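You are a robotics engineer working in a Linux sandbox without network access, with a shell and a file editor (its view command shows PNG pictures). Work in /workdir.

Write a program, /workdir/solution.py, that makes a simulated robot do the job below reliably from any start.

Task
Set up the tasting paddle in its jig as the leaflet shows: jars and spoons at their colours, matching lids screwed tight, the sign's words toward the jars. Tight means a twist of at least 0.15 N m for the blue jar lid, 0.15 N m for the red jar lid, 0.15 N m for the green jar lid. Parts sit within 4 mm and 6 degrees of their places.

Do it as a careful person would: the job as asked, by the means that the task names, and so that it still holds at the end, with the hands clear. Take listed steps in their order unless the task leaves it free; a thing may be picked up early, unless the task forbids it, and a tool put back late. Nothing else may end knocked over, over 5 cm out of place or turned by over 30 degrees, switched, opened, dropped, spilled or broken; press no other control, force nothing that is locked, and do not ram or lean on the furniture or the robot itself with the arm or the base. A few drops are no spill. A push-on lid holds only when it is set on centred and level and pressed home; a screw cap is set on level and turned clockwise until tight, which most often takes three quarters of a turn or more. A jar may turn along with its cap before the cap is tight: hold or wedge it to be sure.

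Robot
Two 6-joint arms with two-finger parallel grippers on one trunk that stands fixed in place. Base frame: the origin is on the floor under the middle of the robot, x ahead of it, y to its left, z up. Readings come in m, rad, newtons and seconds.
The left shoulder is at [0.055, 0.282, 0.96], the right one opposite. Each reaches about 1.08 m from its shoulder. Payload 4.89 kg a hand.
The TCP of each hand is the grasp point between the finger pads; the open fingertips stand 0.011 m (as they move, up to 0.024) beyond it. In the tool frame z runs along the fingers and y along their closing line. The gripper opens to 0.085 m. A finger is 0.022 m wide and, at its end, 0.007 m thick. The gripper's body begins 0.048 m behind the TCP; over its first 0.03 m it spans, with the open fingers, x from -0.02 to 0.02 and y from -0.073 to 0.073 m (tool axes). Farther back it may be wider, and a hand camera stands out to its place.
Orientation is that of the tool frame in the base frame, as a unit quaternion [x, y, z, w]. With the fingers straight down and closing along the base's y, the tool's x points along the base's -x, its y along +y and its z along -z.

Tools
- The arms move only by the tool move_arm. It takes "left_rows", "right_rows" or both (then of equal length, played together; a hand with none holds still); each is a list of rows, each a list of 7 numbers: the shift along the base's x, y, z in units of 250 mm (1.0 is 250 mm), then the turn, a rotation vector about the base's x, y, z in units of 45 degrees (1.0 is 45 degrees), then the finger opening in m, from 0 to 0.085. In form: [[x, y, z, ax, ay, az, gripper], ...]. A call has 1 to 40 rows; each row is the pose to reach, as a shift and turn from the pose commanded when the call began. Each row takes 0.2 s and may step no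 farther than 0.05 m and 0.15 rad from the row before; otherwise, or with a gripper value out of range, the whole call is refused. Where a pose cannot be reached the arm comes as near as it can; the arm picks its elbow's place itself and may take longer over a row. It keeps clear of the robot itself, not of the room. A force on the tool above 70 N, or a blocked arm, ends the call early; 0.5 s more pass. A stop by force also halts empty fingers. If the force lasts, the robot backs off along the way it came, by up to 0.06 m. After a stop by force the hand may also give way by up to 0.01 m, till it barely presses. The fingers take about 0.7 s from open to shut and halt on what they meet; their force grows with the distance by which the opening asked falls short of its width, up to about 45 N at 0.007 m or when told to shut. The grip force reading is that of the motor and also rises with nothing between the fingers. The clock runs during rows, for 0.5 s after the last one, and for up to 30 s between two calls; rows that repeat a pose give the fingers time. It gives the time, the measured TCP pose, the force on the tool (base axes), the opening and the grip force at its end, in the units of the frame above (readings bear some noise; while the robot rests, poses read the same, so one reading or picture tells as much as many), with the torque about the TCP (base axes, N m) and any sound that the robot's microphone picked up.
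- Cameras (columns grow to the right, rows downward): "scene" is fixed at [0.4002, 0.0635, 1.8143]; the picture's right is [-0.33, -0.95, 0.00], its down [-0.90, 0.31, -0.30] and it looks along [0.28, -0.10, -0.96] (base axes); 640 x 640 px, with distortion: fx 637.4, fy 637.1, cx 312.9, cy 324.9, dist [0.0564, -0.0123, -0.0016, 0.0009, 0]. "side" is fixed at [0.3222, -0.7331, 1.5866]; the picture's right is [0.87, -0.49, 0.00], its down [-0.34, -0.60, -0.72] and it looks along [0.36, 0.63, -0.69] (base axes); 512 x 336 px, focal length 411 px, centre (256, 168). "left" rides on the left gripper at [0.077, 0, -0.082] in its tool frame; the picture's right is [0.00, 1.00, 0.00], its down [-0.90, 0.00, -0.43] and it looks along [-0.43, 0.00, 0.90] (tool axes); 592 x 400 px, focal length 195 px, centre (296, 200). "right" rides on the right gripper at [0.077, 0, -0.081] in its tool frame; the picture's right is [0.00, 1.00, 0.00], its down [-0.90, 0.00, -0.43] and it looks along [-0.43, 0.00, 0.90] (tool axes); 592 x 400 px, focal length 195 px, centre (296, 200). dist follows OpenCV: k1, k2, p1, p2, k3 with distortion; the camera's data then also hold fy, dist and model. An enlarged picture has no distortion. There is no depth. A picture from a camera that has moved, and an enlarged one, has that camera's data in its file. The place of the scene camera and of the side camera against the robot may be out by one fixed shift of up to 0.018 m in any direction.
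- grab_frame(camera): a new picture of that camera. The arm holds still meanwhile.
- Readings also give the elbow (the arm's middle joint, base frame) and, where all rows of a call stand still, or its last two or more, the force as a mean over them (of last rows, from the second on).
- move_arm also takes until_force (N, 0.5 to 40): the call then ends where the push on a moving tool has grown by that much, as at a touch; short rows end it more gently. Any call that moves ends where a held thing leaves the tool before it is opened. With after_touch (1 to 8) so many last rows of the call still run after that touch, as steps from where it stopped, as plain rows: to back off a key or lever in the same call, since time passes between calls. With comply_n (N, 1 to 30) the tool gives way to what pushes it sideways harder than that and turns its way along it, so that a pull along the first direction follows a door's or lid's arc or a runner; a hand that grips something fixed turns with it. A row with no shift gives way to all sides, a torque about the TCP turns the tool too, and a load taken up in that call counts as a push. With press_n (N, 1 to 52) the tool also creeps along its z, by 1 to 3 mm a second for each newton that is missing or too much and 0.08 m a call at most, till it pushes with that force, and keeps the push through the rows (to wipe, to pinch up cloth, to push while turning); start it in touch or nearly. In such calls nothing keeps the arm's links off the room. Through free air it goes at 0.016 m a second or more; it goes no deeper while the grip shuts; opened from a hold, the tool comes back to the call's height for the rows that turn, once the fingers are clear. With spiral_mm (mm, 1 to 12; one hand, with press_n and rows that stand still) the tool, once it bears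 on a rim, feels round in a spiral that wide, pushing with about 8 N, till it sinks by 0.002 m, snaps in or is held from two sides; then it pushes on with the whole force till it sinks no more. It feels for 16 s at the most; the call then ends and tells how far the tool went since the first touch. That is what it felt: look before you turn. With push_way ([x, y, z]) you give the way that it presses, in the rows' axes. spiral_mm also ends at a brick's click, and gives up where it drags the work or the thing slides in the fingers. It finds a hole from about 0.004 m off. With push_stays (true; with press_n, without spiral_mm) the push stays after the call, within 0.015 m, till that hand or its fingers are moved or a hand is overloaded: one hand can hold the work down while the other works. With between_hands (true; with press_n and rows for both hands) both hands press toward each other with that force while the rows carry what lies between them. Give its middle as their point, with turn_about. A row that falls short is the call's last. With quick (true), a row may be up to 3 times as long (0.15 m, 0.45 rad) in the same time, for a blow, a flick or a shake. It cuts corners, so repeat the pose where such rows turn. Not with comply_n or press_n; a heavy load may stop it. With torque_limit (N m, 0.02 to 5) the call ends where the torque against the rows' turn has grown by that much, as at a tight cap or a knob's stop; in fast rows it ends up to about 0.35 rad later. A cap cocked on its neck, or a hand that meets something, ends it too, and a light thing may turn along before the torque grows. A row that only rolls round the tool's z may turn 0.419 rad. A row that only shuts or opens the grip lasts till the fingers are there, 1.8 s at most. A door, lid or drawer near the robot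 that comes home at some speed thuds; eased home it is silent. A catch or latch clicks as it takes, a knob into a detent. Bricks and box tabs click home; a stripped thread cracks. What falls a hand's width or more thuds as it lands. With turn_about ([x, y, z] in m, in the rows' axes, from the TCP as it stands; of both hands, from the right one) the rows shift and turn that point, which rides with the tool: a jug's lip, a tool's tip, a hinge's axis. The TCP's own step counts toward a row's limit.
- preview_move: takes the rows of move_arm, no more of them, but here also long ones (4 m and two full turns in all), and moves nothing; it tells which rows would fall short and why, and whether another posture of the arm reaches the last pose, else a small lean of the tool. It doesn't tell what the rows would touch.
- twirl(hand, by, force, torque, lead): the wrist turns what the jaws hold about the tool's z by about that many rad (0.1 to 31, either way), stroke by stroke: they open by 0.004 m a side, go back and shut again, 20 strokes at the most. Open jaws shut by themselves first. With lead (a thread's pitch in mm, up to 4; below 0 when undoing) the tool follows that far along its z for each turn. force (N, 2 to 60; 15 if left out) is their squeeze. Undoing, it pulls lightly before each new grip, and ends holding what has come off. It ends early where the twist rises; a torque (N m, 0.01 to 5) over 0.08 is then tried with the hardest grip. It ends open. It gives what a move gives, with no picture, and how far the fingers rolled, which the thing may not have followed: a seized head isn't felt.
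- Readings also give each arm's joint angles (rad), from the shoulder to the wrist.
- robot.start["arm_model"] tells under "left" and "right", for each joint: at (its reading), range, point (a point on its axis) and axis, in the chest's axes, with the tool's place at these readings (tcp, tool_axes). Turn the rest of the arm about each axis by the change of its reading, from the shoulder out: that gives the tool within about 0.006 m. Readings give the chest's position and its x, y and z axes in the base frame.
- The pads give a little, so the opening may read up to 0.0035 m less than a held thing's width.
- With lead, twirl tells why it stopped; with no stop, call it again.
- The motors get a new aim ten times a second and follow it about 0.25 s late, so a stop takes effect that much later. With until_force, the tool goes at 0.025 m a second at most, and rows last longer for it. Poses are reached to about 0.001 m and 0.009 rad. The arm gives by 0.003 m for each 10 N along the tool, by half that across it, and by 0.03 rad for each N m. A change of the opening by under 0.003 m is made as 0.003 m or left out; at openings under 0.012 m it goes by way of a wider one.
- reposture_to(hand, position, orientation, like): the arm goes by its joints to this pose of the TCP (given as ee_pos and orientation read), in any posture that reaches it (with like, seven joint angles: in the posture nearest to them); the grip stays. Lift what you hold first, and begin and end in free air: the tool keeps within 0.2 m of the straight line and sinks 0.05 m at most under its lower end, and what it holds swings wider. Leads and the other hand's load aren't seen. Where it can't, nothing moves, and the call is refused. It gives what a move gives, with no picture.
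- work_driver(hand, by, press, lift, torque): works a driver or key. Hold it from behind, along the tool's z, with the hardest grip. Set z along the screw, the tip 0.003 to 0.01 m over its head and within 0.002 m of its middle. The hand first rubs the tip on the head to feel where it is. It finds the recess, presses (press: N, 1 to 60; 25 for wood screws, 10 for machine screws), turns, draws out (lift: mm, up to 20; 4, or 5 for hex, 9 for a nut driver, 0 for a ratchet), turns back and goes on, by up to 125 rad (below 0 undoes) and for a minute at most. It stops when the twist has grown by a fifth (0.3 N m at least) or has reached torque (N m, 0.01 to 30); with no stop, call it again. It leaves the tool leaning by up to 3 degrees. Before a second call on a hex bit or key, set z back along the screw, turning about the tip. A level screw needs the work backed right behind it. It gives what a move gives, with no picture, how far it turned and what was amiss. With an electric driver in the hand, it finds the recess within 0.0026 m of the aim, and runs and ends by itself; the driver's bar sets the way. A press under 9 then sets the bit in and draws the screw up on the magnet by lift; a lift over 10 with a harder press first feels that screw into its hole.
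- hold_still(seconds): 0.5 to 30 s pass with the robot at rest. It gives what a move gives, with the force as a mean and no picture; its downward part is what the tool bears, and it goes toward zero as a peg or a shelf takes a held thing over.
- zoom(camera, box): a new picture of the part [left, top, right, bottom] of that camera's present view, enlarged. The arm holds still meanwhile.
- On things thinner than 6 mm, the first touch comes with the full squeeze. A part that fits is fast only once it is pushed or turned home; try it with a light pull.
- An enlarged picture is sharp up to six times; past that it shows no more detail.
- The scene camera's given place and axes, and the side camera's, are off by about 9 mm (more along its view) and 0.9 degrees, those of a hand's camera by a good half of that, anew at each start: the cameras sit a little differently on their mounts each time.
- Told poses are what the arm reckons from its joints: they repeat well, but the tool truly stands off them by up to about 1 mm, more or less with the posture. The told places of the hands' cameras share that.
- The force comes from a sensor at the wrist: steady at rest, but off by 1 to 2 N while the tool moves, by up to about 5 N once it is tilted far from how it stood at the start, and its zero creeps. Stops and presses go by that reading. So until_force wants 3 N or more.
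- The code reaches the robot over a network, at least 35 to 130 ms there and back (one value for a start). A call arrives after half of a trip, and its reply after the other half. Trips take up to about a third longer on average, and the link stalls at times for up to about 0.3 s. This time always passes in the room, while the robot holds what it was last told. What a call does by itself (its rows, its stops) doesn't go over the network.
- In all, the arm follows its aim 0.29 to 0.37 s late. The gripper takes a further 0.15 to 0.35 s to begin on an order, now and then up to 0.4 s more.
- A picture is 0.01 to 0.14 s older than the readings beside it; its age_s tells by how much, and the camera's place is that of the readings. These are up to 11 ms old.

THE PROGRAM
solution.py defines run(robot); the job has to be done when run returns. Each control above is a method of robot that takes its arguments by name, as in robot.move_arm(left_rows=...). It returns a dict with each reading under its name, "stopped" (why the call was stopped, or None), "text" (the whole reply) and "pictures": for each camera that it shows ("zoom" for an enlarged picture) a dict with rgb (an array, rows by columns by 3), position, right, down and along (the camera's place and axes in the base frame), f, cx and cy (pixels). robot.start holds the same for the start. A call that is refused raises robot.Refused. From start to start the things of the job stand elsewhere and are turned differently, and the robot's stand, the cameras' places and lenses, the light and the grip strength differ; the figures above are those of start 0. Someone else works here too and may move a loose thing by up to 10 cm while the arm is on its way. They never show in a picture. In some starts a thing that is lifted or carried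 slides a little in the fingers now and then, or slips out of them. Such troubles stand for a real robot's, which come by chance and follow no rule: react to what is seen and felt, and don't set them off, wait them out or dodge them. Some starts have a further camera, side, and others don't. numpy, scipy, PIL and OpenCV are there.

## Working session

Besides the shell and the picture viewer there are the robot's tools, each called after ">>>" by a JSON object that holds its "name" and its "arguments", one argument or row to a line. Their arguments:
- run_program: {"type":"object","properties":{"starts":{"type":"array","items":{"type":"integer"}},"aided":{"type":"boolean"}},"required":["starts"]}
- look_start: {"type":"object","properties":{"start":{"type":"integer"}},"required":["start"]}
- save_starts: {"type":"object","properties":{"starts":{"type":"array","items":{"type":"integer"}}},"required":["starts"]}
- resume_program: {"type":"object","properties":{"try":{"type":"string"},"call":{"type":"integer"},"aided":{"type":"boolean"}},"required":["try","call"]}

Start 0 reads:
t: 0.0
left_ee_pos: [0.689, 0.264, 0.9938]
left_orientation: [0.0, 1.0, 0.0, 0.0]
left_ft_force: [0.0, 0.0, 0.0]
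left_wrist_torque: [0.0, 0.0, 0.0]
left_opening: 0.0851
left_grasp_force: 0.2
left_joint angles: [0.035, 0.386, 0.0, 1.491, 1.876, 1.571, 0.035]
left_elbow: [0.22, 0.4071, 1.3541]
right_ee_pos: [0.4055, -0.5932, 1.0058]
right_orientation: [0.0, 1.0, 0.0, -0.001]
right_ft_force: [0.0, 0.0, 0.0]
right_wrist_torque: [0.0, 0.0, 0.0]
right_opening: 0.0851
right_grasp_force: 0.0
right_joint angles: [-0.819, -0.262, 0.0, 2.15, 1.888, 1.571, -0.819]
right_elbow: [-0.0101, -0.3351, 1.3709]
chest position: [-0.0, 0.0, 0.9602]
chest axes: [[1.0, 0.0, 0.0], [0.0, 1.0, 0.0], [0.0, 0.0, 1.0]]
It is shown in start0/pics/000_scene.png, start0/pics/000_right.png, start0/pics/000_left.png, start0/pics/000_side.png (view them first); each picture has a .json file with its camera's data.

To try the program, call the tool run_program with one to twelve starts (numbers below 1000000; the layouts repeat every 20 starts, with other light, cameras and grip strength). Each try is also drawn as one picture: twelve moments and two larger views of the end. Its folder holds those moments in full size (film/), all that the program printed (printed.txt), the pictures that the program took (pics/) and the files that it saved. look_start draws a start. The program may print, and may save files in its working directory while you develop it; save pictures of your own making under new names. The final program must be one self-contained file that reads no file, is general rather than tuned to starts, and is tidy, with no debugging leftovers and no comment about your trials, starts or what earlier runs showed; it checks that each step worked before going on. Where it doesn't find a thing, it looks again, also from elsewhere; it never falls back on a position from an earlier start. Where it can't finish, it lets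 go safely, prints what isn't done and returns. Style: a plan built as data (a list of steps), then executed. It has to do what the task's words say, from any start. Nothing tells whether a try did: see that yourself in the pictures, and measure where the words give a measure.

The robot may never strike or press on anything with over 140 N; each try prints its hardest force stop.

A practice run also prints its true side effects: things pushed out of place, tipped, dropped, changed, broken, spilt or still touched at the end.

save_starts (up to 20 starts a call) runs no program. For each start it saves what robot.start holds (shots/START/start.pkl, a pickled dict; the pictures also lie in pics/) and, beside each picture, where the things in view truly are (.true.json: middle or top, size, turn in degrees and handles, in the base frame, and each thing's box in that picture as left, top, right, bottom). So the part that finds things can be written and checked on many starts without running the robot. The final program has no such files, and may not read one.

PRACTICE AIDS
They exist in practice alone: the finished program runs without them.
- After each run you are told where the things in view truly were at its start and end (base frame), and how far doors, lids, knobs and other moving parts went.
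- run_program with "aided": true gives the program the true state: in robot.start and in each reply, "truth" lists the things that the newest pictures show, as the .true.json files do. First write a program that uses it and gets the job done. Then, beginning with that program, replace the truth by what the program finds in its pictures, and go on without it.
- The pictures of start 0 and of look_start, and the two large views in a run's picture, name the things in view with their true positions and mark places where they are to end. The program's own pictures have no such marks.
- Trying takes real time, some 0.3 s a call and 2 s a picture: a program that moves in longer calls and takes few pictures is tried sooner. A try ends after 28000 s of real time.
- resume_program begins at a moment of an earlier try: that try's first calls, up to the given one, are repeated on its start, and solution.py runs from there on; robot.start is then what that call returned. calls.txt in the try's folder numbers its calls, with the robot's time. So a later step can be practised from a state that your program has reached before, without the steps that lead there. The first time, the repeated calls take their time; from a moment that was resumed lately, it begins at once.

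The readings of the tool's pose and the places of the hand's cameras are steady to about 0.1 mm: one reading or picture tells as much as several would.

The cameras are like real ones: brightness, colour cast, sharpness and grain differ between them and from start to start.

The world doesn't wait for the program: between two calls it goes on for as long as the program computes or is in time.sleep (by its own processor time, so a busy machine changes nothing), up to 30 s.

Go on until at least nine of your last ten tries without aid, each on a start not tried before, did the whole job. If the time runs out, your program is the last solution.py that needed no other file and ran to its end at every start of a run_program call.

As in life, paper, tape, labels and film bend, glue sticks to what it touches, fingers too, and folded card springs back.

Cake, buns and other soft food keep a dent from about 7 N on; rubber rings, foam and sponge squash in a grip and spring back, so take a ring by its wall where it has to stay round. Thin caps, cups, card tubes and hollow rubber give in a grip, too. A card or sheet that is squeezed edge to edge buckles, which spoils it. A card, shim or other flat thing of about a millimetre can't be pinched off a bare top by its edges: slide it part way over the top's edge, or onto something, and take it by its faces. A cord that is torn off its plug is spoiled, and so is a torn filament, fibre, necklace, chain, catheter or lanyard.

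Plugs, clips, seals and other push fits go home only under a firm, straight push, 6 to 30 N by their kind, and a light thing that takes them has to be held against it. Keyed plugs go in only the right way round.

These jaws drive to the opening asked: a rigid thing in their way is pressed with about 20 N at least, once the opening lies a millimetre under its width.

```bash
cd /workdir; ls -laR . | head -50; cat start0/pics/*.json; nproc; free -g; python3 -c "import cv2, scipy, numpy, sys; print(cv2.__version__, scipy.__version__, numpy.__version__, sys.version)"
```

```text
.:
total 16
drwxr-xr-x  4 agent agent 4096 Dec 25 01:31 .
drwxr-xr-x 22 root  root  4096 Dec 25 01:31 ..
drwxr-xr-x  2 agent agent 4096 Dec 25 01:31 pics
drwxr-xr-x  3 agent agent 4096 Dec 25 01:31 start0

./pics:
total 8
drwxr-xr-x 2 agent agent 4096 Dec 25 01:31 .
drwxr-xr-x 4 agent agent 4096 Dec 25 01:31 ..

./start0:
total 12
drwxr-xr-x 3 agent agent 4096 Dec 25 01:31 .
drwxr-xr-x 4 agent agent 4096 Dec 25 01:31 ..
drwxr-xr-x 2 agent agent 4096 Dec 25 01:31 pics

./start0/pics:
total 1608
drwxr-xr-x 2 agent agent   4096 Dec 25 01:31 .
drwxr-xr-x 3 agent agent   4096 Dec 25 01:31 ..
-rw-r--r-- 1 agent agent    195 Jan  1  1970 000_left.json
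-rw-r--r-- 1 agent agent 311120 Jan  1  1970 000_left.png
-rw-r--r-- 1 agent agent    192 Jan  1  1970 000_right.json
-rw-r--r-- 1 agent agent 378462 Jan  1  1970 000_right.png
-rw-r--r-- 1 agent agent    278 Jan  1  1970 000_scene.json
-rw-r--r-- 1 agent agent 634430 Jan  1  1970 000_scene.png
-rw-r--r-- 1 agent agent    199 Jan  1  1970 000_side.json
-rw-r--r-- 1 agent agent 293753 Jan  1  1970 000_side.png
{"position": [0.6127, 0.2642, 1.076], "right": [0.0003, 1.0, -0.0008], "down": [0.9031, 0.0001, 0.4294], "along": [0.4294, -0.0009, -0.9031], "f": 195.1, "cx": 296.0, "cy": 200.0, "age_s": 0.019}{"position": [0.328, -0.593, 1.0872], "right": [0.0005, 1.0, 0.0003], "down": [0.9035, -0.0006, 0.4286], "along": [0.4286, -0.0, -0.9035], "f": 195.1, "cx": 296.0, "cy": 200.0, "age_s": 0.022}{"position": [0.4002, 0.0635, 1.8143], "right": [-0.3259, -0.9454, 0.0], "down": [-0.9031, 0.3114, -0.2957], "along": [0.2796, -0.0964, -0.9553], "f": 637.4, "cx": 312.9, "cy": 324.9, "fy": 637.1, "dist": [0.0564, -0.0123, -0.0016, 0.0009, 0], "model": "radial", "age_s": 0.015}{"position": [0.3222, -0.7331, 1.5866], "right": [0.8713, -0.4907, 0.0], "down": [-0.3387, -0.6014, -0.7236], "along": [0.3551, 0.6305, -0.6902], "f": 411.3, "cx": 256.0, "cy": 168.0, "age_s": 0.025}2
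               total        used        free      shared  buff/cache   available
Mem:               3           0           3           0           0           3
Swap:              0           0           0
4.12.0 1.16.1 2.3.5 3.13.15 (main, Aug  5 2026, 12:25:43) [GCC 15.3.0]
```

View /workdir/start0/pics/000_scene.png

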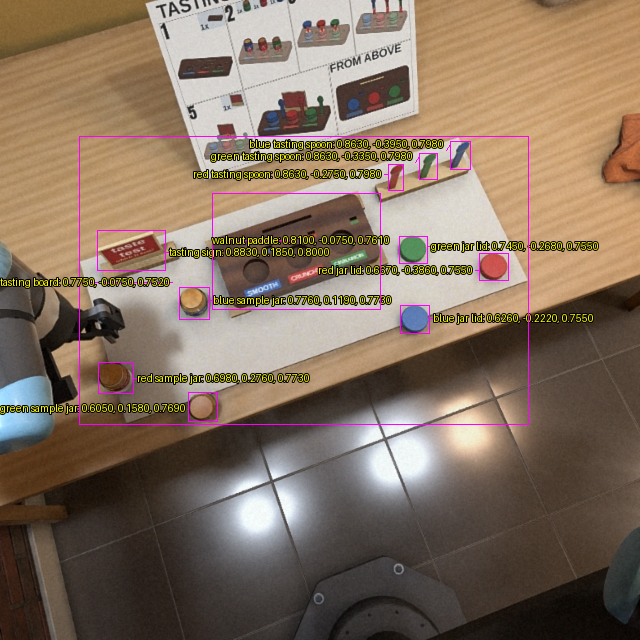

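View /workdir/start0/pics/000_right.png

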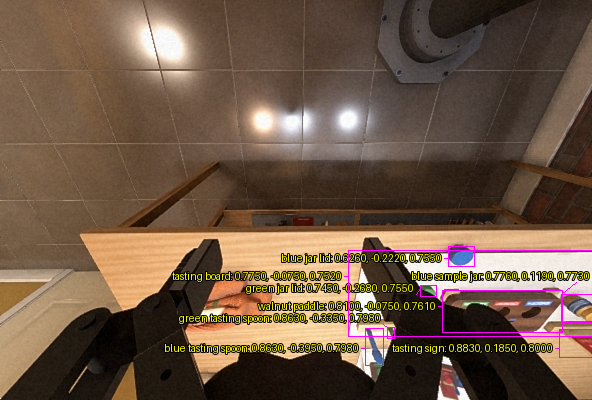

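View /workdir/start0/pics/000_left.png

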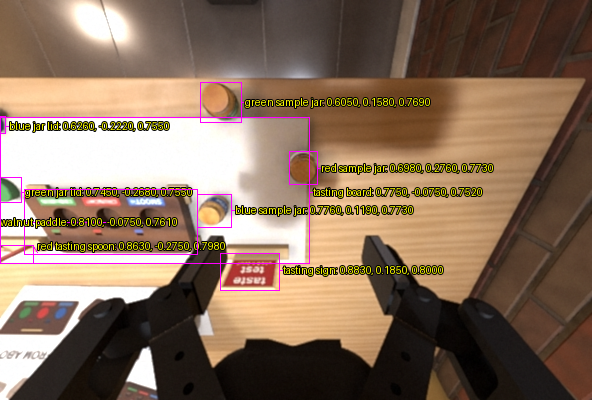

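View /workdir/start0/pics/000_side.png

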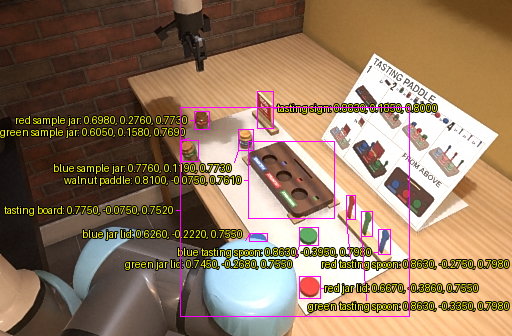

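>>> {"name": "save_starts", "arguments": {
  "starts": [0,1,2,3,4,5,6,7,8,9,10,11,12,13,14,15,16,17,18,19]
}}

```text
shots/0: start.pkl, pics/000_scene.true.json, pics/000_right.true.json, pics/000_left.true.json, pics/000_side.true.json
shots/1: start.pkl, pics/000_scene.true.json, pics/000_right.true.json, pics/000_left.true.json, pics/000_side.true.json
shots/2: start.pkl, pics/000_scene.true.json, pics/000_right.true.json, pics/000_left.true.json, pics/000_side.true.json
shots/3: start.pkl, pics/000_scene.true.json, pics/000_right.true.json, pics/000_left.true.json, pics/000_side.true.json
shots/4: start.pkl, pics/000_scene.true.json, pics/000_right.true.json, pics/000_left.true.json, pics/000_side.true.json
shots/5: start.pkl, pics/000_scene.true.json, pics/000_right.true.json, pics/000_left.true.json, pics/000_side.true.json
shots/6: start.pkl, pics/000_scene.true.json, pics/000_right.true.json, pics/000_left.true.json, pics/000_side.true.json
shots/7: start.pkl, pics/000_scene.true.json, pics/000_right.true.json, pics/000_left.true.json, pics/000_side.true.json
shots/8: start.pkl, pics/000_scene.true.json, pics/000_right.true.json, pics/000_left.true.json, pics/000_side.true.json
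shots/9: start.pkl, pics/000_scene.true.json, pics/000_right.true.json, pics/000_left.true.json, pics/000_side.true.json
shots/10: start.pkl, pics/000_scene.true.json, pics/000_right.true.json, pics/000_left.true.json, pics/000_side.true.json
shots/11: start.pkl, pics/000_scene.true.json, pics/000_right.true.json, pics/000_left.true.json, pics/000_side.true.json
shots/12: start.pkl, pics/000_scene.true.json, pics/000_right.true.json, pics/000_left.true.json, pics/000_side.true.json
shots/13: start.pkl, pics/000_scene.true.json, pics/000_right.true.json, pics/000_left.true.json, pics/000_side.true.json
shots/14: start.pkl, pics/000_scene.true.json, pics/000_right.true.json, pics/000_left.true.json, pics/000_side.true.json
shots/15: start.pkl, pics/000_scene.true.json, pics/000_right.true.json, pics/000_left.true.json, pics/000_side.true.json
shots/16: start.pkl, pics/000_scene.true.json, pics/000_right.true.json, pics/000_left.true.json, pics/000_side.true.json
shots/17: start.pkl, pics/000_scene.true.json, pics/000_right.true.json, pics/000_left.true.json, pics/000_side.true.json
shots/18: start.pkl, pics/000_scene.true.json, pics/000_right.true.json, pics/000_left.true.json, pics/000_side.true.json
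shots/19: start.pkl, pics/000_scene.true.json, pics/000_right.true.json, pics/000_left.true.json, pics/000_side.true.json
```

```bash
cd /workdir; ls shots/0 shots/0/pics; cat shots/0/pics/000_scene.true.json; echo; python3 -c "
import pickle
s=pickle.load(open('shots/0/start.pkl','rb'))
for k,v in s.items():
    if k=='pictures':
        for c,p in v.items(): print(c,{a:(b.shape if a=='rgb' else b) for a,b in p.items()})
    else: print(k,v)
"
```

```text
shots/0:
pics
start.pkl

shots/0/pics:
000_left.json
000_left.png
000_left.true.json
000_right.json
000_right.png
000_right.true.json
000_scene.json
000_scene.png
000_scene.true.json
000_side.json
000_side.png
000_side.true.json
{"time_s": 0.0, "things": [{"name": "blue sample jar", "centre": [0.776, 0.119, 0.773], "size": [0.044, 0.044, 0.05], "yaw": -9.0, "tilt": 0, "foot_top_z": [0.748, 0.798], "box": [179, 287, 209, 319]}, {"name": "blue tasting spoon", "centre": [0.863, -0.395, 0.798], "size": [0.024, 0.006, 0.099], "yaw": -90.0, "tilt": 2, "foot_top_z": [0.748, 0.847], "box": [450, 141, 470, 169]}, {"name": "red sample jar", "centre": [0.698, 0.276, 0.773], "size": [0.044, 0.044, 0.05], "yaw": 3.0, "tilt": 0, "foot_top_z": [0.748, 0.798], "box": [98, 362, 133, 393]}, {"name": "red tasting spoon", "centre": [0.863, -0.275, 0.798], "size": [0.024, 0.006, 0.099], "yaw": -90.0, "tilt": 2, "foot_top_z": [0.748, 0.847], "box": [388, 164, 403, 190]}, {"name": "green sample jar", "centre": [0.605, 0.158, 0.769], "size": [0.044, 0.044, 0.05], "yaw": 115.0, "tilt": 13, "foot_top_z": [0.738, 0.8], "box": [188, 392, 217, 421]}, {"name": "green tasting spoon", "centre": [0.863, -0.335, 0.798], "size": [0.024, 0.006, 0.099], "yaw": -90.0, "tilt": 2, "foot_top_z": [0.748, 0.847], "box": [419, 153, 437, 179]}, {"name": "tasting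 sign", "centre": [0.883, 0.185, 0.8], "size": [0.09, 0.005, 0.105], "yaw": -90.0, "tilt": 2, "foot_top_z": [0.748, 0.853], "box": [97, 230, 165, 270]}, {"name": "blue jar lid", "centre": [0.626, -0.222, 0.755], "size": [0.046, 0.046, 0.014], "yaw": -86.0, "tilt": 0, "foot_top_z": [0.748, 0.762], "box": [400, 305, 429, 333]}, {"name": "red jar lid", "centre": [0.667, -0.386, 0.755], "size": [0.046, 0.046, 0.014], "yaw": 18.0, "tilt": 0, "foot_top_z": [0.748, 0.762], "box": [479, 253, 508, 280]}, {"name": "green jar lid", "centre": [0.745, -0.268, 0.755], "size": [0.046, 0.046, 0.014], "yaw": -4.0, "tilt": 0, "foot_top_z": [0.748, 0.762], "box": [399, 236, 427, 263]}, {"name": "walnut paddle", "centre": [0.81, -0.075, 0.761], "size": [0.27, 0.13, 0.026], "yaw": -90.0, "tilt": 0, "foot_top_z": [0.748, 0.774], "box": [212, 193, 380, 309]}, {"name": "tasting board", "centre": [0.775, -0.075, 0.752], "size": [0.72, 0.3, 0.024], "yaw": -90.0, "tilt": 0, "foot_top_z": [0.74, 0.764], "box": [79, 136, 528, 424]}]}
stopped None
text t: 0.0
left_ee_pos: [0.689, 0.264, 0.9938]
left_orientation: [0.0, 1.0, 0.0, 0.0]
left_ft_force: [0.0, 0.0, 0.0]
left_wrist_torque: [0.0, 0.0, 0.0]
left_opening: 0.0851
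left_grasp_force: 0.2
left_joint angles: [0.035, 0.386, 0.0, 1.491, 1.876, 1.571, 0.035]
left_elbow: [0.22, 0.4071, 1.3541]
right_ee_pos: [0.4055, -0.5932, 1.0058]
right_orientation: [0.0, 1.0, 0.0, -0.001]
right_ft_force: [0.0, 0.0, 0.0]
right_wrist_torque: [0.0, 0.0, 0.0]
right_opening: 0.0851
right_grasp_force: 0.0
right_joint angles: [-0.819, -0.262, 0.0, 2.15, 1.888, 1.571, -0.819]
right_elbow: [-0.0101, -0.3351, 1.3709]
chest position: [-0.0, 0.0, 0.9602]
chest axes: [[1.0, 0.0, 0.0], [0.0, 1.0, 0.0], [0.0, 0.0, 1.0]]
t 0.0
left_ee_pos [0.689, 0.264, 0.9938]
left_orientation [0.0, 1.0, 0.0, 0.0]
left_ft_force [0.0, 0.0, 0.0]
left_wrist_torque [0.0, 0.0, 0.0]
left_opening 0.0851
left_grasp_force 0.2
left_joint angles [0.035, 0.386, 0.0, 1.491, 1.876, 1.571, 0.035]
left_elbow [0.22, 0.4071, 1.3541]
right_ee_pos [0.4055, -0.5932, 1.0058]
right_orientation [0.0, 1.0, 0.0, -0.001]
right_ft_force [0.0, 0.0, 0.0]
right_wrist_torque [0.0, 0.0, 0.0]
right_opening 0.0851
right_grasp_force 0.0
right_joint angles [-0.819, -0.262, 0.0, 2.15, 1.888, 1.571, -0.819]
right_elbow [-0.0101, -0.3351, 1.3709]
chest position [-0.0, 0.0, 0.9602]
chest axes [[1.0, 0.0, 0.0], [0.0, 1.0, 0.0], [0.0, 0.0, 1.0]]
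scene {'position': array([0.4002, 0.0635, 1.8143]), 'right': array([-0.3259, -0.9454,  0.    ]), 'down': array([-0.9031,  0.3114, -0.2957]), 'along': array([ 0.2796, -0.0964, -0.9553]), 'f': 637.4, 'cx': 312.9, 'cy': 324.9, 'fy': 637.1, 'dist': array([ 0.0564, -0.0123, -0.0016,  0.0009,  0.    ]), 'model': 'radial', 'age_s': 0.015, 'rgb': (640, 640, 3)}
right {'position': array([ 0.328 , -0.593 ,  1.0872]), 'right': array([5.e-04, 1.e+00, 3.e-04]), 'down': array([ 9.035e-01, -6.000e-04,  4.286e-01]), 'along': array([ 0.4286, -0.    , -0.9035]), 'f': 195.1, 'cx': 296.0, 'cy': 200.0, 'age_s': 0.022, 'rgb': (400, 592, 3)}
left {'position': array([0.6127, 0.2642, 1.076 ]), 'right': array([ 3.e-04,  1.e+00, -8.e-04]), 'down': array([9.031e-01, 1.000e-04, 4.294e-01]), 'along': array([ 4.294e-01, -9.000e-04, -9.031e-01]), 'f': 195.1, 'cx': 296.0, 'cy': 200.0, 'age_s': 0.019, 'rgb': (400, 592, 3)}
side {'position': array([ 0.3222, -0.7331,  1.5866]), 'right': array([ 0.8713, -0.4907,  0.    ]), 'down': array([-0.3387, -0.6014, -0.7236]), 'along': array([ 0.3551,  0.6305, -0.6902]), 'f': 411.3, 'cx': 256.0, 'cy': 168.0, 'age_s': 0.025, 'rgb': (336, 512, 3)}
arm_model {'left': {'at': [0.03456, 0.38642, 0.0, 1.48964, 1.87571, 1.5701, 0.03456], 'range': [[-2.96706, 2.96706], [-1.65806, 1.95477], [0.0, 0.0], [0.03491, 2.86234], [-1.15192, 4.76475], [-2.96706, 2.96706], [-3.05433, 3.05433]], 'point': [[0.06, 0.42, 0.0], [0.0552, 0.2821, 0.0], [0.0552, 0.2821, 0.0], [0.2198, 0.4075, 0.3937], [0.5935, 0.3946, 0.2759], [0.5891, 0.2677, 0.2759], [0.689, 0.2641, 0.1759]], 'axis': [[0.0, 0.0, -1.0], [0.0345, 0.9994, 0.0], [0.0, 0.0, 0.0], [0.0345, 0.9994, 0.0], [-0.0345, -0.9994, 0.0], [0.9994, -0.0345, -0.0003], [0.0003, 0.0007, 1.0]], 'slides': [False, False, False, False, False, False, False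], 'tcp': [0.689, 0.264, 0.0338], 'tool_axes': [[-1.0, -0.0002, 0.0003], [-0.0002, 1.0, -0.0007], [-0.0003, -0.0007, -1.0]]}, 'right': {'at': [-0.81838, -0.2611, 0.0, 2.15007, 1.88792, 1.57149, -0.81821], 'range': [[-2.96706, 2.96706], [-1.65806, 1.95477], [0.0, 0.0], [0.03491, 2.86234], [-1.15192, 4.76475], [-2.96706, 2.96706], [-3.05433, 3.05433]], 'point': [[0.06, -0.42, 0.0], [0.1607, -0.3257, 0.0], [0.1607, -0.3257, 0.0], [-0.0099, -0.3351, 0.4106], [0.2446, -0.6069, 0.288], [0.3373, -0.5201, 0.288], [0.4055, -0.5931, 0.1879]], 'axis': [[0.0, 0.0, 1.0], [0.73, 0.6834, 0.0], [0.0, 0.0, 0.0], [0.73, 0.6834, 0.0], [-0.73, -0.6834, 0.0], [-0.6834, 0.73, 0.0011], [-0.0012, 0.0003, -1.0]], 'slides': [False, False, False, False, False, False, False], 'tcp': [0.4054, -0.5931, 0.0458], 'tool_axes': [[-1.0, 0.0001, 0.0012], [0.0001, 1.0, 0.0003], [-0.0012, 0.0003, -1.0]]}}
```

```bash
cd /workdir; mkdir -p tmp; python3 -c "
import pickle, numpy as np
from PIL import Image
for b in range(0,20,4):
    ims=[pickle.load(open(f'shots/{i}/start.pkl','rb'))['pictures']['scene']['rgb'] for i in range(b,b+4)]
    print([i.shape for i in ims])
    Image.fromarray(np.vstack([np.hstack(ims[:2]),np.hstack(ims[2:])])).save(f'tmp/sc{b}.png')
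"
```

```text
[(640, 640, 3), (640, 640, 3), (640, 640, 3), (640, 640, 3)]
[(640, 640, 3), (640, 640, 3), (640, 640, 3), (640, 640, 3)]
[(640, 640, 3), (640, 640, 3), (640, 640, 3), (640, 640, 3)]
[(640, 640, 3), (640, 640, 3), (640, 640, 3), (640, 640, 3)]
[(640, 640, 3), (640, 640, 3), (640, 640, 3), (640, 640, 3)]
```

View /workdir/tmp/sc0.png

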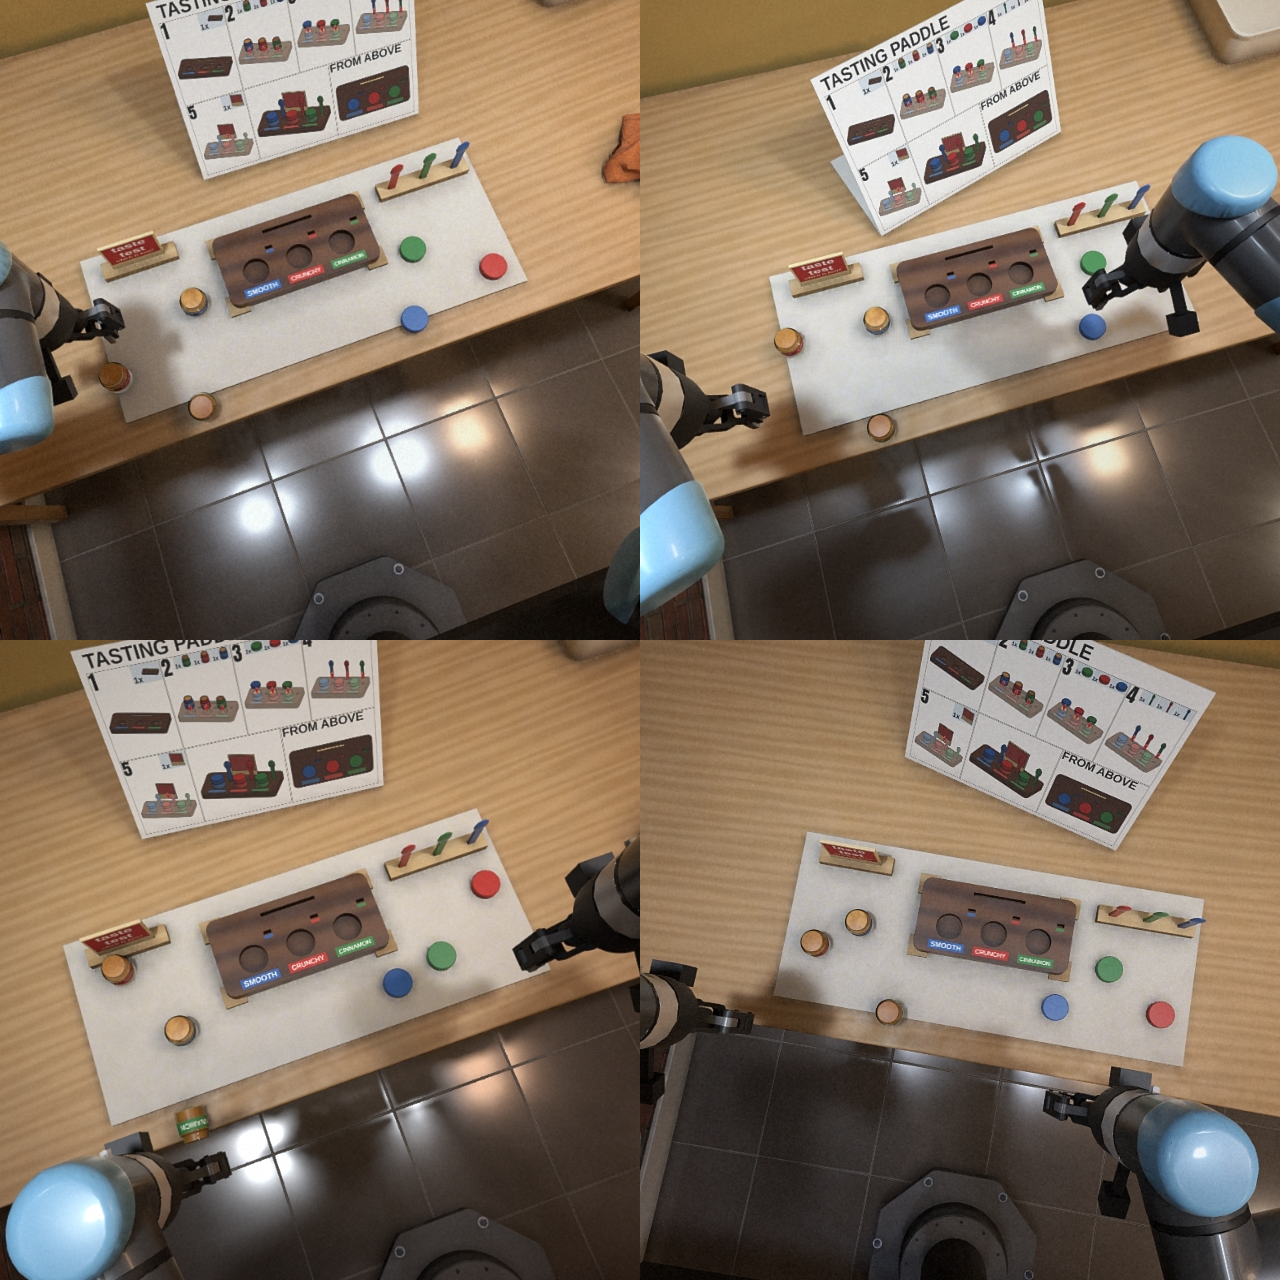

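View /workdir/tmp/sc4.png

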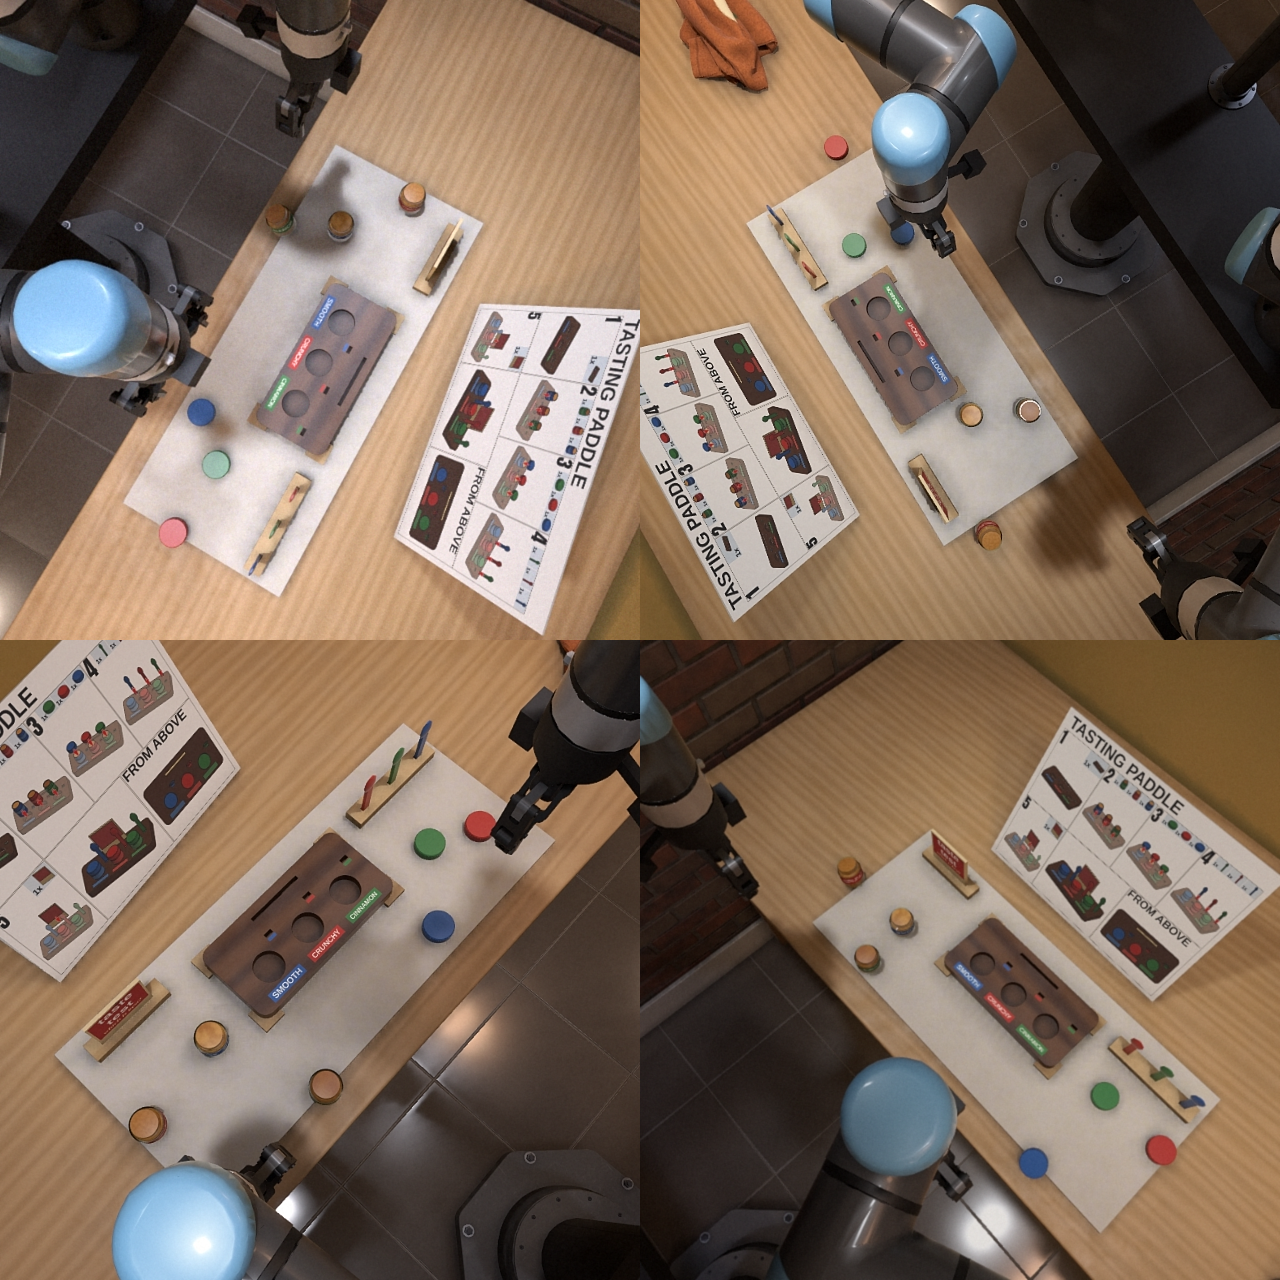

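```bash
cd /workdir; cat > tr.py <<'E'
import json,glob,pickle,numpy as np
def truth(i):
    T={}
    for f in sorted(glob.glob(f'shots/{i}/pics/*.true.json')):
        for t in json.load(open(f))['things']: T.setdefault(t['name'],t)
    return T
def start(i): return pickle.load(open(f'shots/{i}/start.pkl','rb'))
E
python3 -c "
from tr import *
for i in range(20):
    T=truth(i); s=start(i)
    print('---',i,list(s['pictures']),s['left_ee_pos'],s['right_ee_pos'],s['chest position'], s['pictures']['scene']['position'])
    for n in sorted(T):
        t=T[n]; print('  ',n[:14].ljust(14),t['centre'],t['size'] if i<3 or 'paddle' in n else '',t['yaw'],t['tilt'],end=';' )
    print()
" | sed 's/, /,/g; s/  */ /g'
```

```text
--- 0 ['scene','right','left','side'] [0.689,0.264,0.9938] [0.4055,-0.5932,1.0058] [-0.0,0.0,0.9602] [0.4002 0.0635 1.8143]
 blue jar lid [0.626,-0.222,0.755] [0.046,0.046,0.014] -86.0 0; blue sample ja [0.776,0.119,0.773] [0.044,0.044,0.05] -9.0 0; blue tasting s [0.863,-0.395,0.798] [0.024,0.006,0.099] -90.0 2; green jar lid [0.745,-0.268,0.755] [0.046,0.046,0.014] -4.0 0; green sample j [0.605,0.158,0.769] [0.044,0.044,0.05] 115.0 13; green tasting [0.863,-0.335,0.798] [0.024,0.006,0.099] -90.0 2; red jar lid [0.667,-0.386,0.755] [0.046,0.046,0.014] 18.0 0; red sample jar [0.698,0.276,0.773] [0.044,0.044,0.05] 3.0 0; red tasting sp [0.863,-0.275,0.798] [0.024,0.006,0.099] -90.0 2; tasting board [0.775,-0.075,0.752] [0.72,0.3,0.024] -90.0 0; tasting sign [0.883,0.185,0.8] [0.09,0.005,0.105] -90.0 2; walnut paddle [0.81,-0.075,0.761] [0.27,0.13,0.026] -90.0 0;
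--- 1 ['scene','right','left','side'] [0.5919,0.4589,1.0984] [0.642,-0.0786,0.9952] [-0.0001,-0.0001,0.9599] [0.4357 0.2323 1.7303]
 blue jar lid [0.667,-0.096,0.755] [0.046,0.046,0.014] -102.0 0; blue sample ja [0.778,0.267,0.773] [0.044,0.044,0.05] -56.0 0; blue tasting s [0.863,-0.245,0.798] [0.024,0.006,0.099] -90.0 2; green jar lid [0.782,-0.141,0.755] [0.046,0.046,0.014] 152.0 0; green sample j [0.598,0.306,0.765] [0.044,0.044,0.05] -117.0 0; green tasting [0.863,-0.185,0.798] [0.024,0.006,0.099] -90.0 2; red jar lid [0.726,-0.25,0.755] [0.046,0.046,0.014] 127.0 0; red sample jar [0.783,0.42,0.773] [0.044,0.044,0.05] 16.0 0; red tasting sp [0.863,-0.125,0.798] [0.024,0.006,0.099] -90.0 2; tasting board [0.775,0.075,0.752] [0.72,0.3,0.024] -90.0 0; tasting sign [0.883,0.335,0.8] [0.09,0.005,0.105] -90.0 2; walnut paddle [0.81,0.075,0.761] [0.27,0.13,0.026] -90.0 0;
--- 2 ['scene','right','left','side'] [0.5145,0.3662,1.0252] [0.6034,-0.1212,1.0817] [-0.0001,-0.0001,0.96] [0.5077 0.2168 1.7681]
 blue jar lid [0.685,0.002,0.755] [0.046,0.046,0.014] 178.0 0; blue sample ja [0.723,0.343,0.773] [0.044,0.044,0.05] -42.0 0; blue tasting s [0.863,-0.195,0.798] [0.024,0.006,0.099] -90.0 2; green jar lid [0.703,-0.079,0.755] [0.046,0.046,0.014] -2.0 0; green sample j [0.586,0.368,0.762] [0.044,0.044,0.05] 88.0 90; green tasting [0.863,-0.135,0.798] [0.024,0.006,0.099] -90.0 2; red jar lid [0.791,-0.192,0.755] [0.046,0.046,0.014] -43.0 0; red sample jar [0.847,0.407,0.773] [0.044,0.044,0.05] -178.0 0; red tasting sp [0.863,-0.075,0.798] [0.024,0.006,0.099] -90.0 2; tasting sign [0.883,0.385,0.8] [0.09,0.005,0.105] -90.0 2;
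--- 3 ['scene','right','left','side'] [0.5842,0.4289,1.0284] [0.5561,-0.072,1.0391] [-0.0,-0.0,0.96] [0.6222 0.1187 1.7789]
 blue jar lid [0.688,-0.052,0.755] 75.0 0; blue sample ja [0.773,0.308,0.773] -179.0 0; blue tasting s [0.863,-0.245,0.798] -90.0 2; green jar lid [0.77,-0.135,0.755] -90.0 0; green sample j [0.63,0.228,0.773] 113.0 0; green tasting [0.863,-0.185,0.798] -90.0 2; red jar lid [0.707,-0.233,0.755] -80.0 0; red sample jar [0.725,0.375,0.773] 33.0 0; red tasting sp [0.863,-0.125,0.798] -90.0 2; tasting board [0.775,0.075,0.752] -90.0 0; tasting sign [0.883,0.335,0.8] -90.0 2; walnut paddle [0.81,0.075,0.761] [0.27,0.13,0.026] -90.0 0;
--- 4 ['scene','right','left','side'] [0.5257,0.3541,1.0289] [0.5601,-0.0189,1.0929] [-0.0002,0.0001,0.9602] [0.7259 0.0097 1.7556]
 blue jar lid [0.563,-0.094,0.755] -180.0 0; blue sample ja [0.61,0.3,0.773] 129.0 0; blue tasting s [0.763,-0.245,0.798] -90.0 2; green jar lid [0.629,-0.155,0.755] 10.0 0; green sample j [0.513,0.258,0.77] 34.0 19; green tasting [0.763,-0.185,0.798] -90.0 2; red jar lid [0.624,-0.281,0.755] -16.0 0; red sample jar [0.693,0.404,0.773] -122.0 0; red tasting sp [0.763,-0.125,0.798] -90.0 2; tasting board [0.675,0.075,0.752] -90.0 0; tasting sign [0.783,0.335,0.8] -90.0 2; walnut paddle [0.71,0.075,0.761] [0.27,0.13,0.026] -90.0 0;
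--- 5 ['scene','right','left','side'] [0.5532,0.5167,1.0809] [0.5592,-0.0421,1.0114] [-0.0001,0.0,0.9601] [0.6448 0.182 1.8097]
 blue jar lid [0.578,-0.107,0.755] 29.0 0; blue sample ja [0.653,0.257,0.773] -56.0 0; blue tasting s [0.763,-0.245,0.798] -90.0 2; green jar lid [0.67,-0.135,0.755] -90.0 0; green sample j [0.559,0.307,0.773] 138.0 0; green tasting [0.763,-0.185,0.798] -90.0 2; red jar lid [0.598,-0.322,0.747] -176.0 0; red sample jar [0.741,0.456,0.769] 13.0 13; red tasting sp [0.763,-0.125,0.798] -90.0 2; tasting board [0.675,0.075,0.752] -90.0 0; tasting sign [0.783,0.335,0.8] -90.0 2; walnut paddle [0.71,0.075,0.761] [0.27,0.13,0.026] -90.0 0;
--- 6 ['scene','right','left','side'] [0.5442,0.3405,0.999] [0.5867,-0.1339,1.0762] [0.0,0.0,0.9599] [0.5265 0.2764 1.6973]
 blue jar lid [0.614,-0.108,0.755] 36.0 0; blue sample ja [0.73,0.227,0.773] -14.0 0; blue tasting s [0.813,-0.295,0.798] -90.0 2; green jar lid [0.707,-0.199,0.755] -95.0 0; green sample j [0.576,0.171,0.773] 117.0 0; green tasting [0.813,-0.235,0.798] -90.0 2; red jar lid [0.671,-0.272,0.755] 145.0 0; red sample jar [0.709,0.36,0.773] 143.0 0; red tasting sp [0.813,-0.175,0.798] -90.0 2; tasting board [0.725,0.025,0.752] -90.0 0; tasting sign [0.833,0.285,0.8] -90.0 2; walnut paddle [0.76,0.025,0.761] [0.27,0.13,0.026] -90.0 0;
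--- 7 ['scene','right','left','side'] [0.6036,0.3698,1.0482] [0.5559,-0.0677,1.0635] [-0.0001,0.0001,0.96] [ 0.5474 -0.1191 1.7471]
 blue jar lid [0.673,-0.194,0.755] 0.0 20; blue sample ja [0.792,0.261,0.773] -174.0 0; blue tasting s [0.913,-0.295,0.798] -90.0 2; green jar lid [0.835,-0.201,0.755] -143.0 0; green sample j [0.7,0.249,0.773] 0.0 0; green tasting [0.913,-0.235,0.798] -90.0 2; red jar lid [0.837,-0.318,0.755] -155.0 0; red sample jar [0.79,0.406,0.769] 4.0 13; red tasting sp [0.913,-0.175,0.798] -90.0 2; tasting board [0.825,0.025,0.752] -90.0 0; tasting sign [0.933,0.285,0.8] -90.0 2; walnut paddle [0.86,0.025,0.761] [0.27,0.13,0.026] -90.0 0;
--- 8 ['scene','right','left','side'] [0.6215,0.4748,1.0934] [0.5543,-0.0819,1.0813] [0.0,0.0001,0.9598] [0.2531 0.3164 2.0906]
 blue jar lid [0.504,-0.126,0.755] -85.0 0; blue sample ja [0.556,0.286,0.773] 179.0 0; blue tasting s [0.713,-0.245,0.798] -90.0 2; green jar lid [0.62,-0.135,0.755] -90.0 0; green sample j [0.464,0.267,0.77] 177.0 20; green tasting [0.713,-0.185,0.798] -90.0 2; red jar lid [0.636,-0.316,0.747] -65.0 0; red sample jar [0.569,0.403,0.773] 32.0 0; red tasting sp [0.713,-0.125,0.798] -90.0 2; tasting board [0.625,0.075,0.752] -90.0 0; tasting sign [0.733,0.335,0.8] -90.0 2; walnut paddle [0.66,0.075,0.761] [0.27,0.13,0.026] -90.0 0;
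--- 9 ['scene','right','left','side'] [0.5602,0.2605,1.0793] [0.5467,-0.1235,1.0048] [0.0001,-0.0,0.96] [ 0.6293 -0.1471 1.8005]
 blue jar lid [0.53,-0.254,0.755] -113.0 0; blue sample ja [0.619,0.197,0.773] 1.0 0; blue tasting s [0.763,-0.345,0.798] -90.0 2; green jar lid [0.677,-0.209,0.755] 97.0 0; green sample j [0.535,0.185,0.773] -23.0 0; green tasting [0.763,-0.285,0.798] -90.0 2; red jar lid [0.595,-0.413,0.747] 127.0 0; red sample jar [0.64,0.321,0.773] 66.0 0; red tasting sp [0.763,-0.225,0.798] -90.0 2; tasting board [0.675,-0.025,0.752] -90.0 0; tasting sign [0.783,0.235,0.8] -90.0 2; walnut paddle [0.71,-0.025,0.761] [0.27,0.13,0.026] -90.0 0;
--- 10 ['scene','right','left','side'] [0.675,0.4429,1.0193] [0.5501,-0.1067,1.0272] [-0.0001,-0.0001,0.9601] [0.7672 0.0934 1.7684]
 blue jar lid [0.608,-0.168,0.755] -164.0 0; blue sample ja [0.713,0.212,0.773] -37.0 0; blue tasting s [0.813,-0.295,0.798] -90.0 2; green jar lid [0.681,-0.164,0.755] 84.0 0; green sample j [0.627,0.267,0.773] -55.0 0; green tasting [0.813,-0.235,0.798] -90.0 2; red jar lid [0.734,-0.293,0.755] -156.0 0; red sample jar [0.692,0.351,0.773] -104.0 0; red tasting sp [0.813,-0.175,0.798] -90.0 2; tasting board [0.725,0.025,0.752] -90.0 0; tasting sign [0.833,0.285,0.8] -90.0 2; walnut paddle [0.76,0.025,0.761] [0.27,0.13,0.026] -90.0 0;
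--- 11 ['scene','right','left','side'] [0.5766,0.3079,1.017] [0.6358,-0.2407,1.0086] [-0.0001,0.0,0.9601] [0.4514 0.0581 1.7457]
 blue jar lid [0.616,-0.145,0.755] 129.0 0; blue sample ja [0.683,0.154,0.773] -10.0 0; blue tasting s [0.813,-0.345,0.798] -90.0 2; green jar lid [0.684,-0.244,0.755] -170.0 0; green sample j [0.613,0.142,0.773] -54.0 0; green tasting [0.813,-0.285,0.798] -90.0 2; red jar lid [0.67,-0.359,0.755] -41.0 0; red sample jar [0.722,0.354,0.769] -106.0 14; red tasting sp [0.813,-0.225,0.798] -90.0 2; tasting board [0.725,-0.025,0.752] -90.0 0; tasting sign [0.833,0.235,0.8] -90.0 2; walnut paddle [0.76,-0.025,0.761] [0.27,0.13,0.026] -90.0 0;
--- 12 ['scene','right','left','side'] [0.5668,0.4203,1.0713] [0.5601,-0.0044,1.0843] [-0.0002,-0.0,0.96] [0.9432 0.0216 1.6792]
 blue jar lid [0.619,-0.039,0.755] 149.0 0; blue sample ja [0.705,0.335,0.773] -90.0 0; blue tasting s [0.813,-0.195,0.798] -90.0 2; green jar lid [0.696,-0.086,0.755] -91.0 0; green sample j [0.556,0.351,0.769] -132.0 14; green tasting [0.813,-0.135,0.798] -90.0 2; red jar lid [0.732,-0.188,0.755] 5.0 0; red sample jar [0.68,0.456,0.773] 114.0 0; red tasting sp [0.813,-0.075,0.798] -90.0 2; tasting board [0.725,0.125,0.752] -90.0 0; tasting sign [0.833,0.385,0.8] -90.0 2; walnut paddle [0.76,0.125,0.761] [0.27,0.13,0.026] -90.0 0;
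--- 13 ['scene','right','left','side'] [0.4682,0.4899,1.0432] [0.455,-0.4908,1.0055] [-0.0,0.0,0.9599] [0.1911 0.2059 2.1588]
 blue jar lid [0.528,-0.114,0.755] 31.0 0; blue sample ja [0.645,0.366,0.773] 22.0 0; blue tasting s [0.763,-0.195,0.798] -90.0 2; green jar lid [0.655,-0.049,0.755] -170.0 0; green sample j [0.564,0.29,0.773] 178.0 0; green tasting [0.763,-0.135,0.798] -90.0 2;Traceback (most recent call last):
  File "<string>", line 7, in <module>
    t=T[n]; print('  ',n[:14].ljust(14),t['centre'],t['size'] if i<3 or 'paddle' in n else '',t['yaw'],t['tilt'],end=';' )
                                                                                              ~^^^^^^^
KeyError: 'yaw'
```

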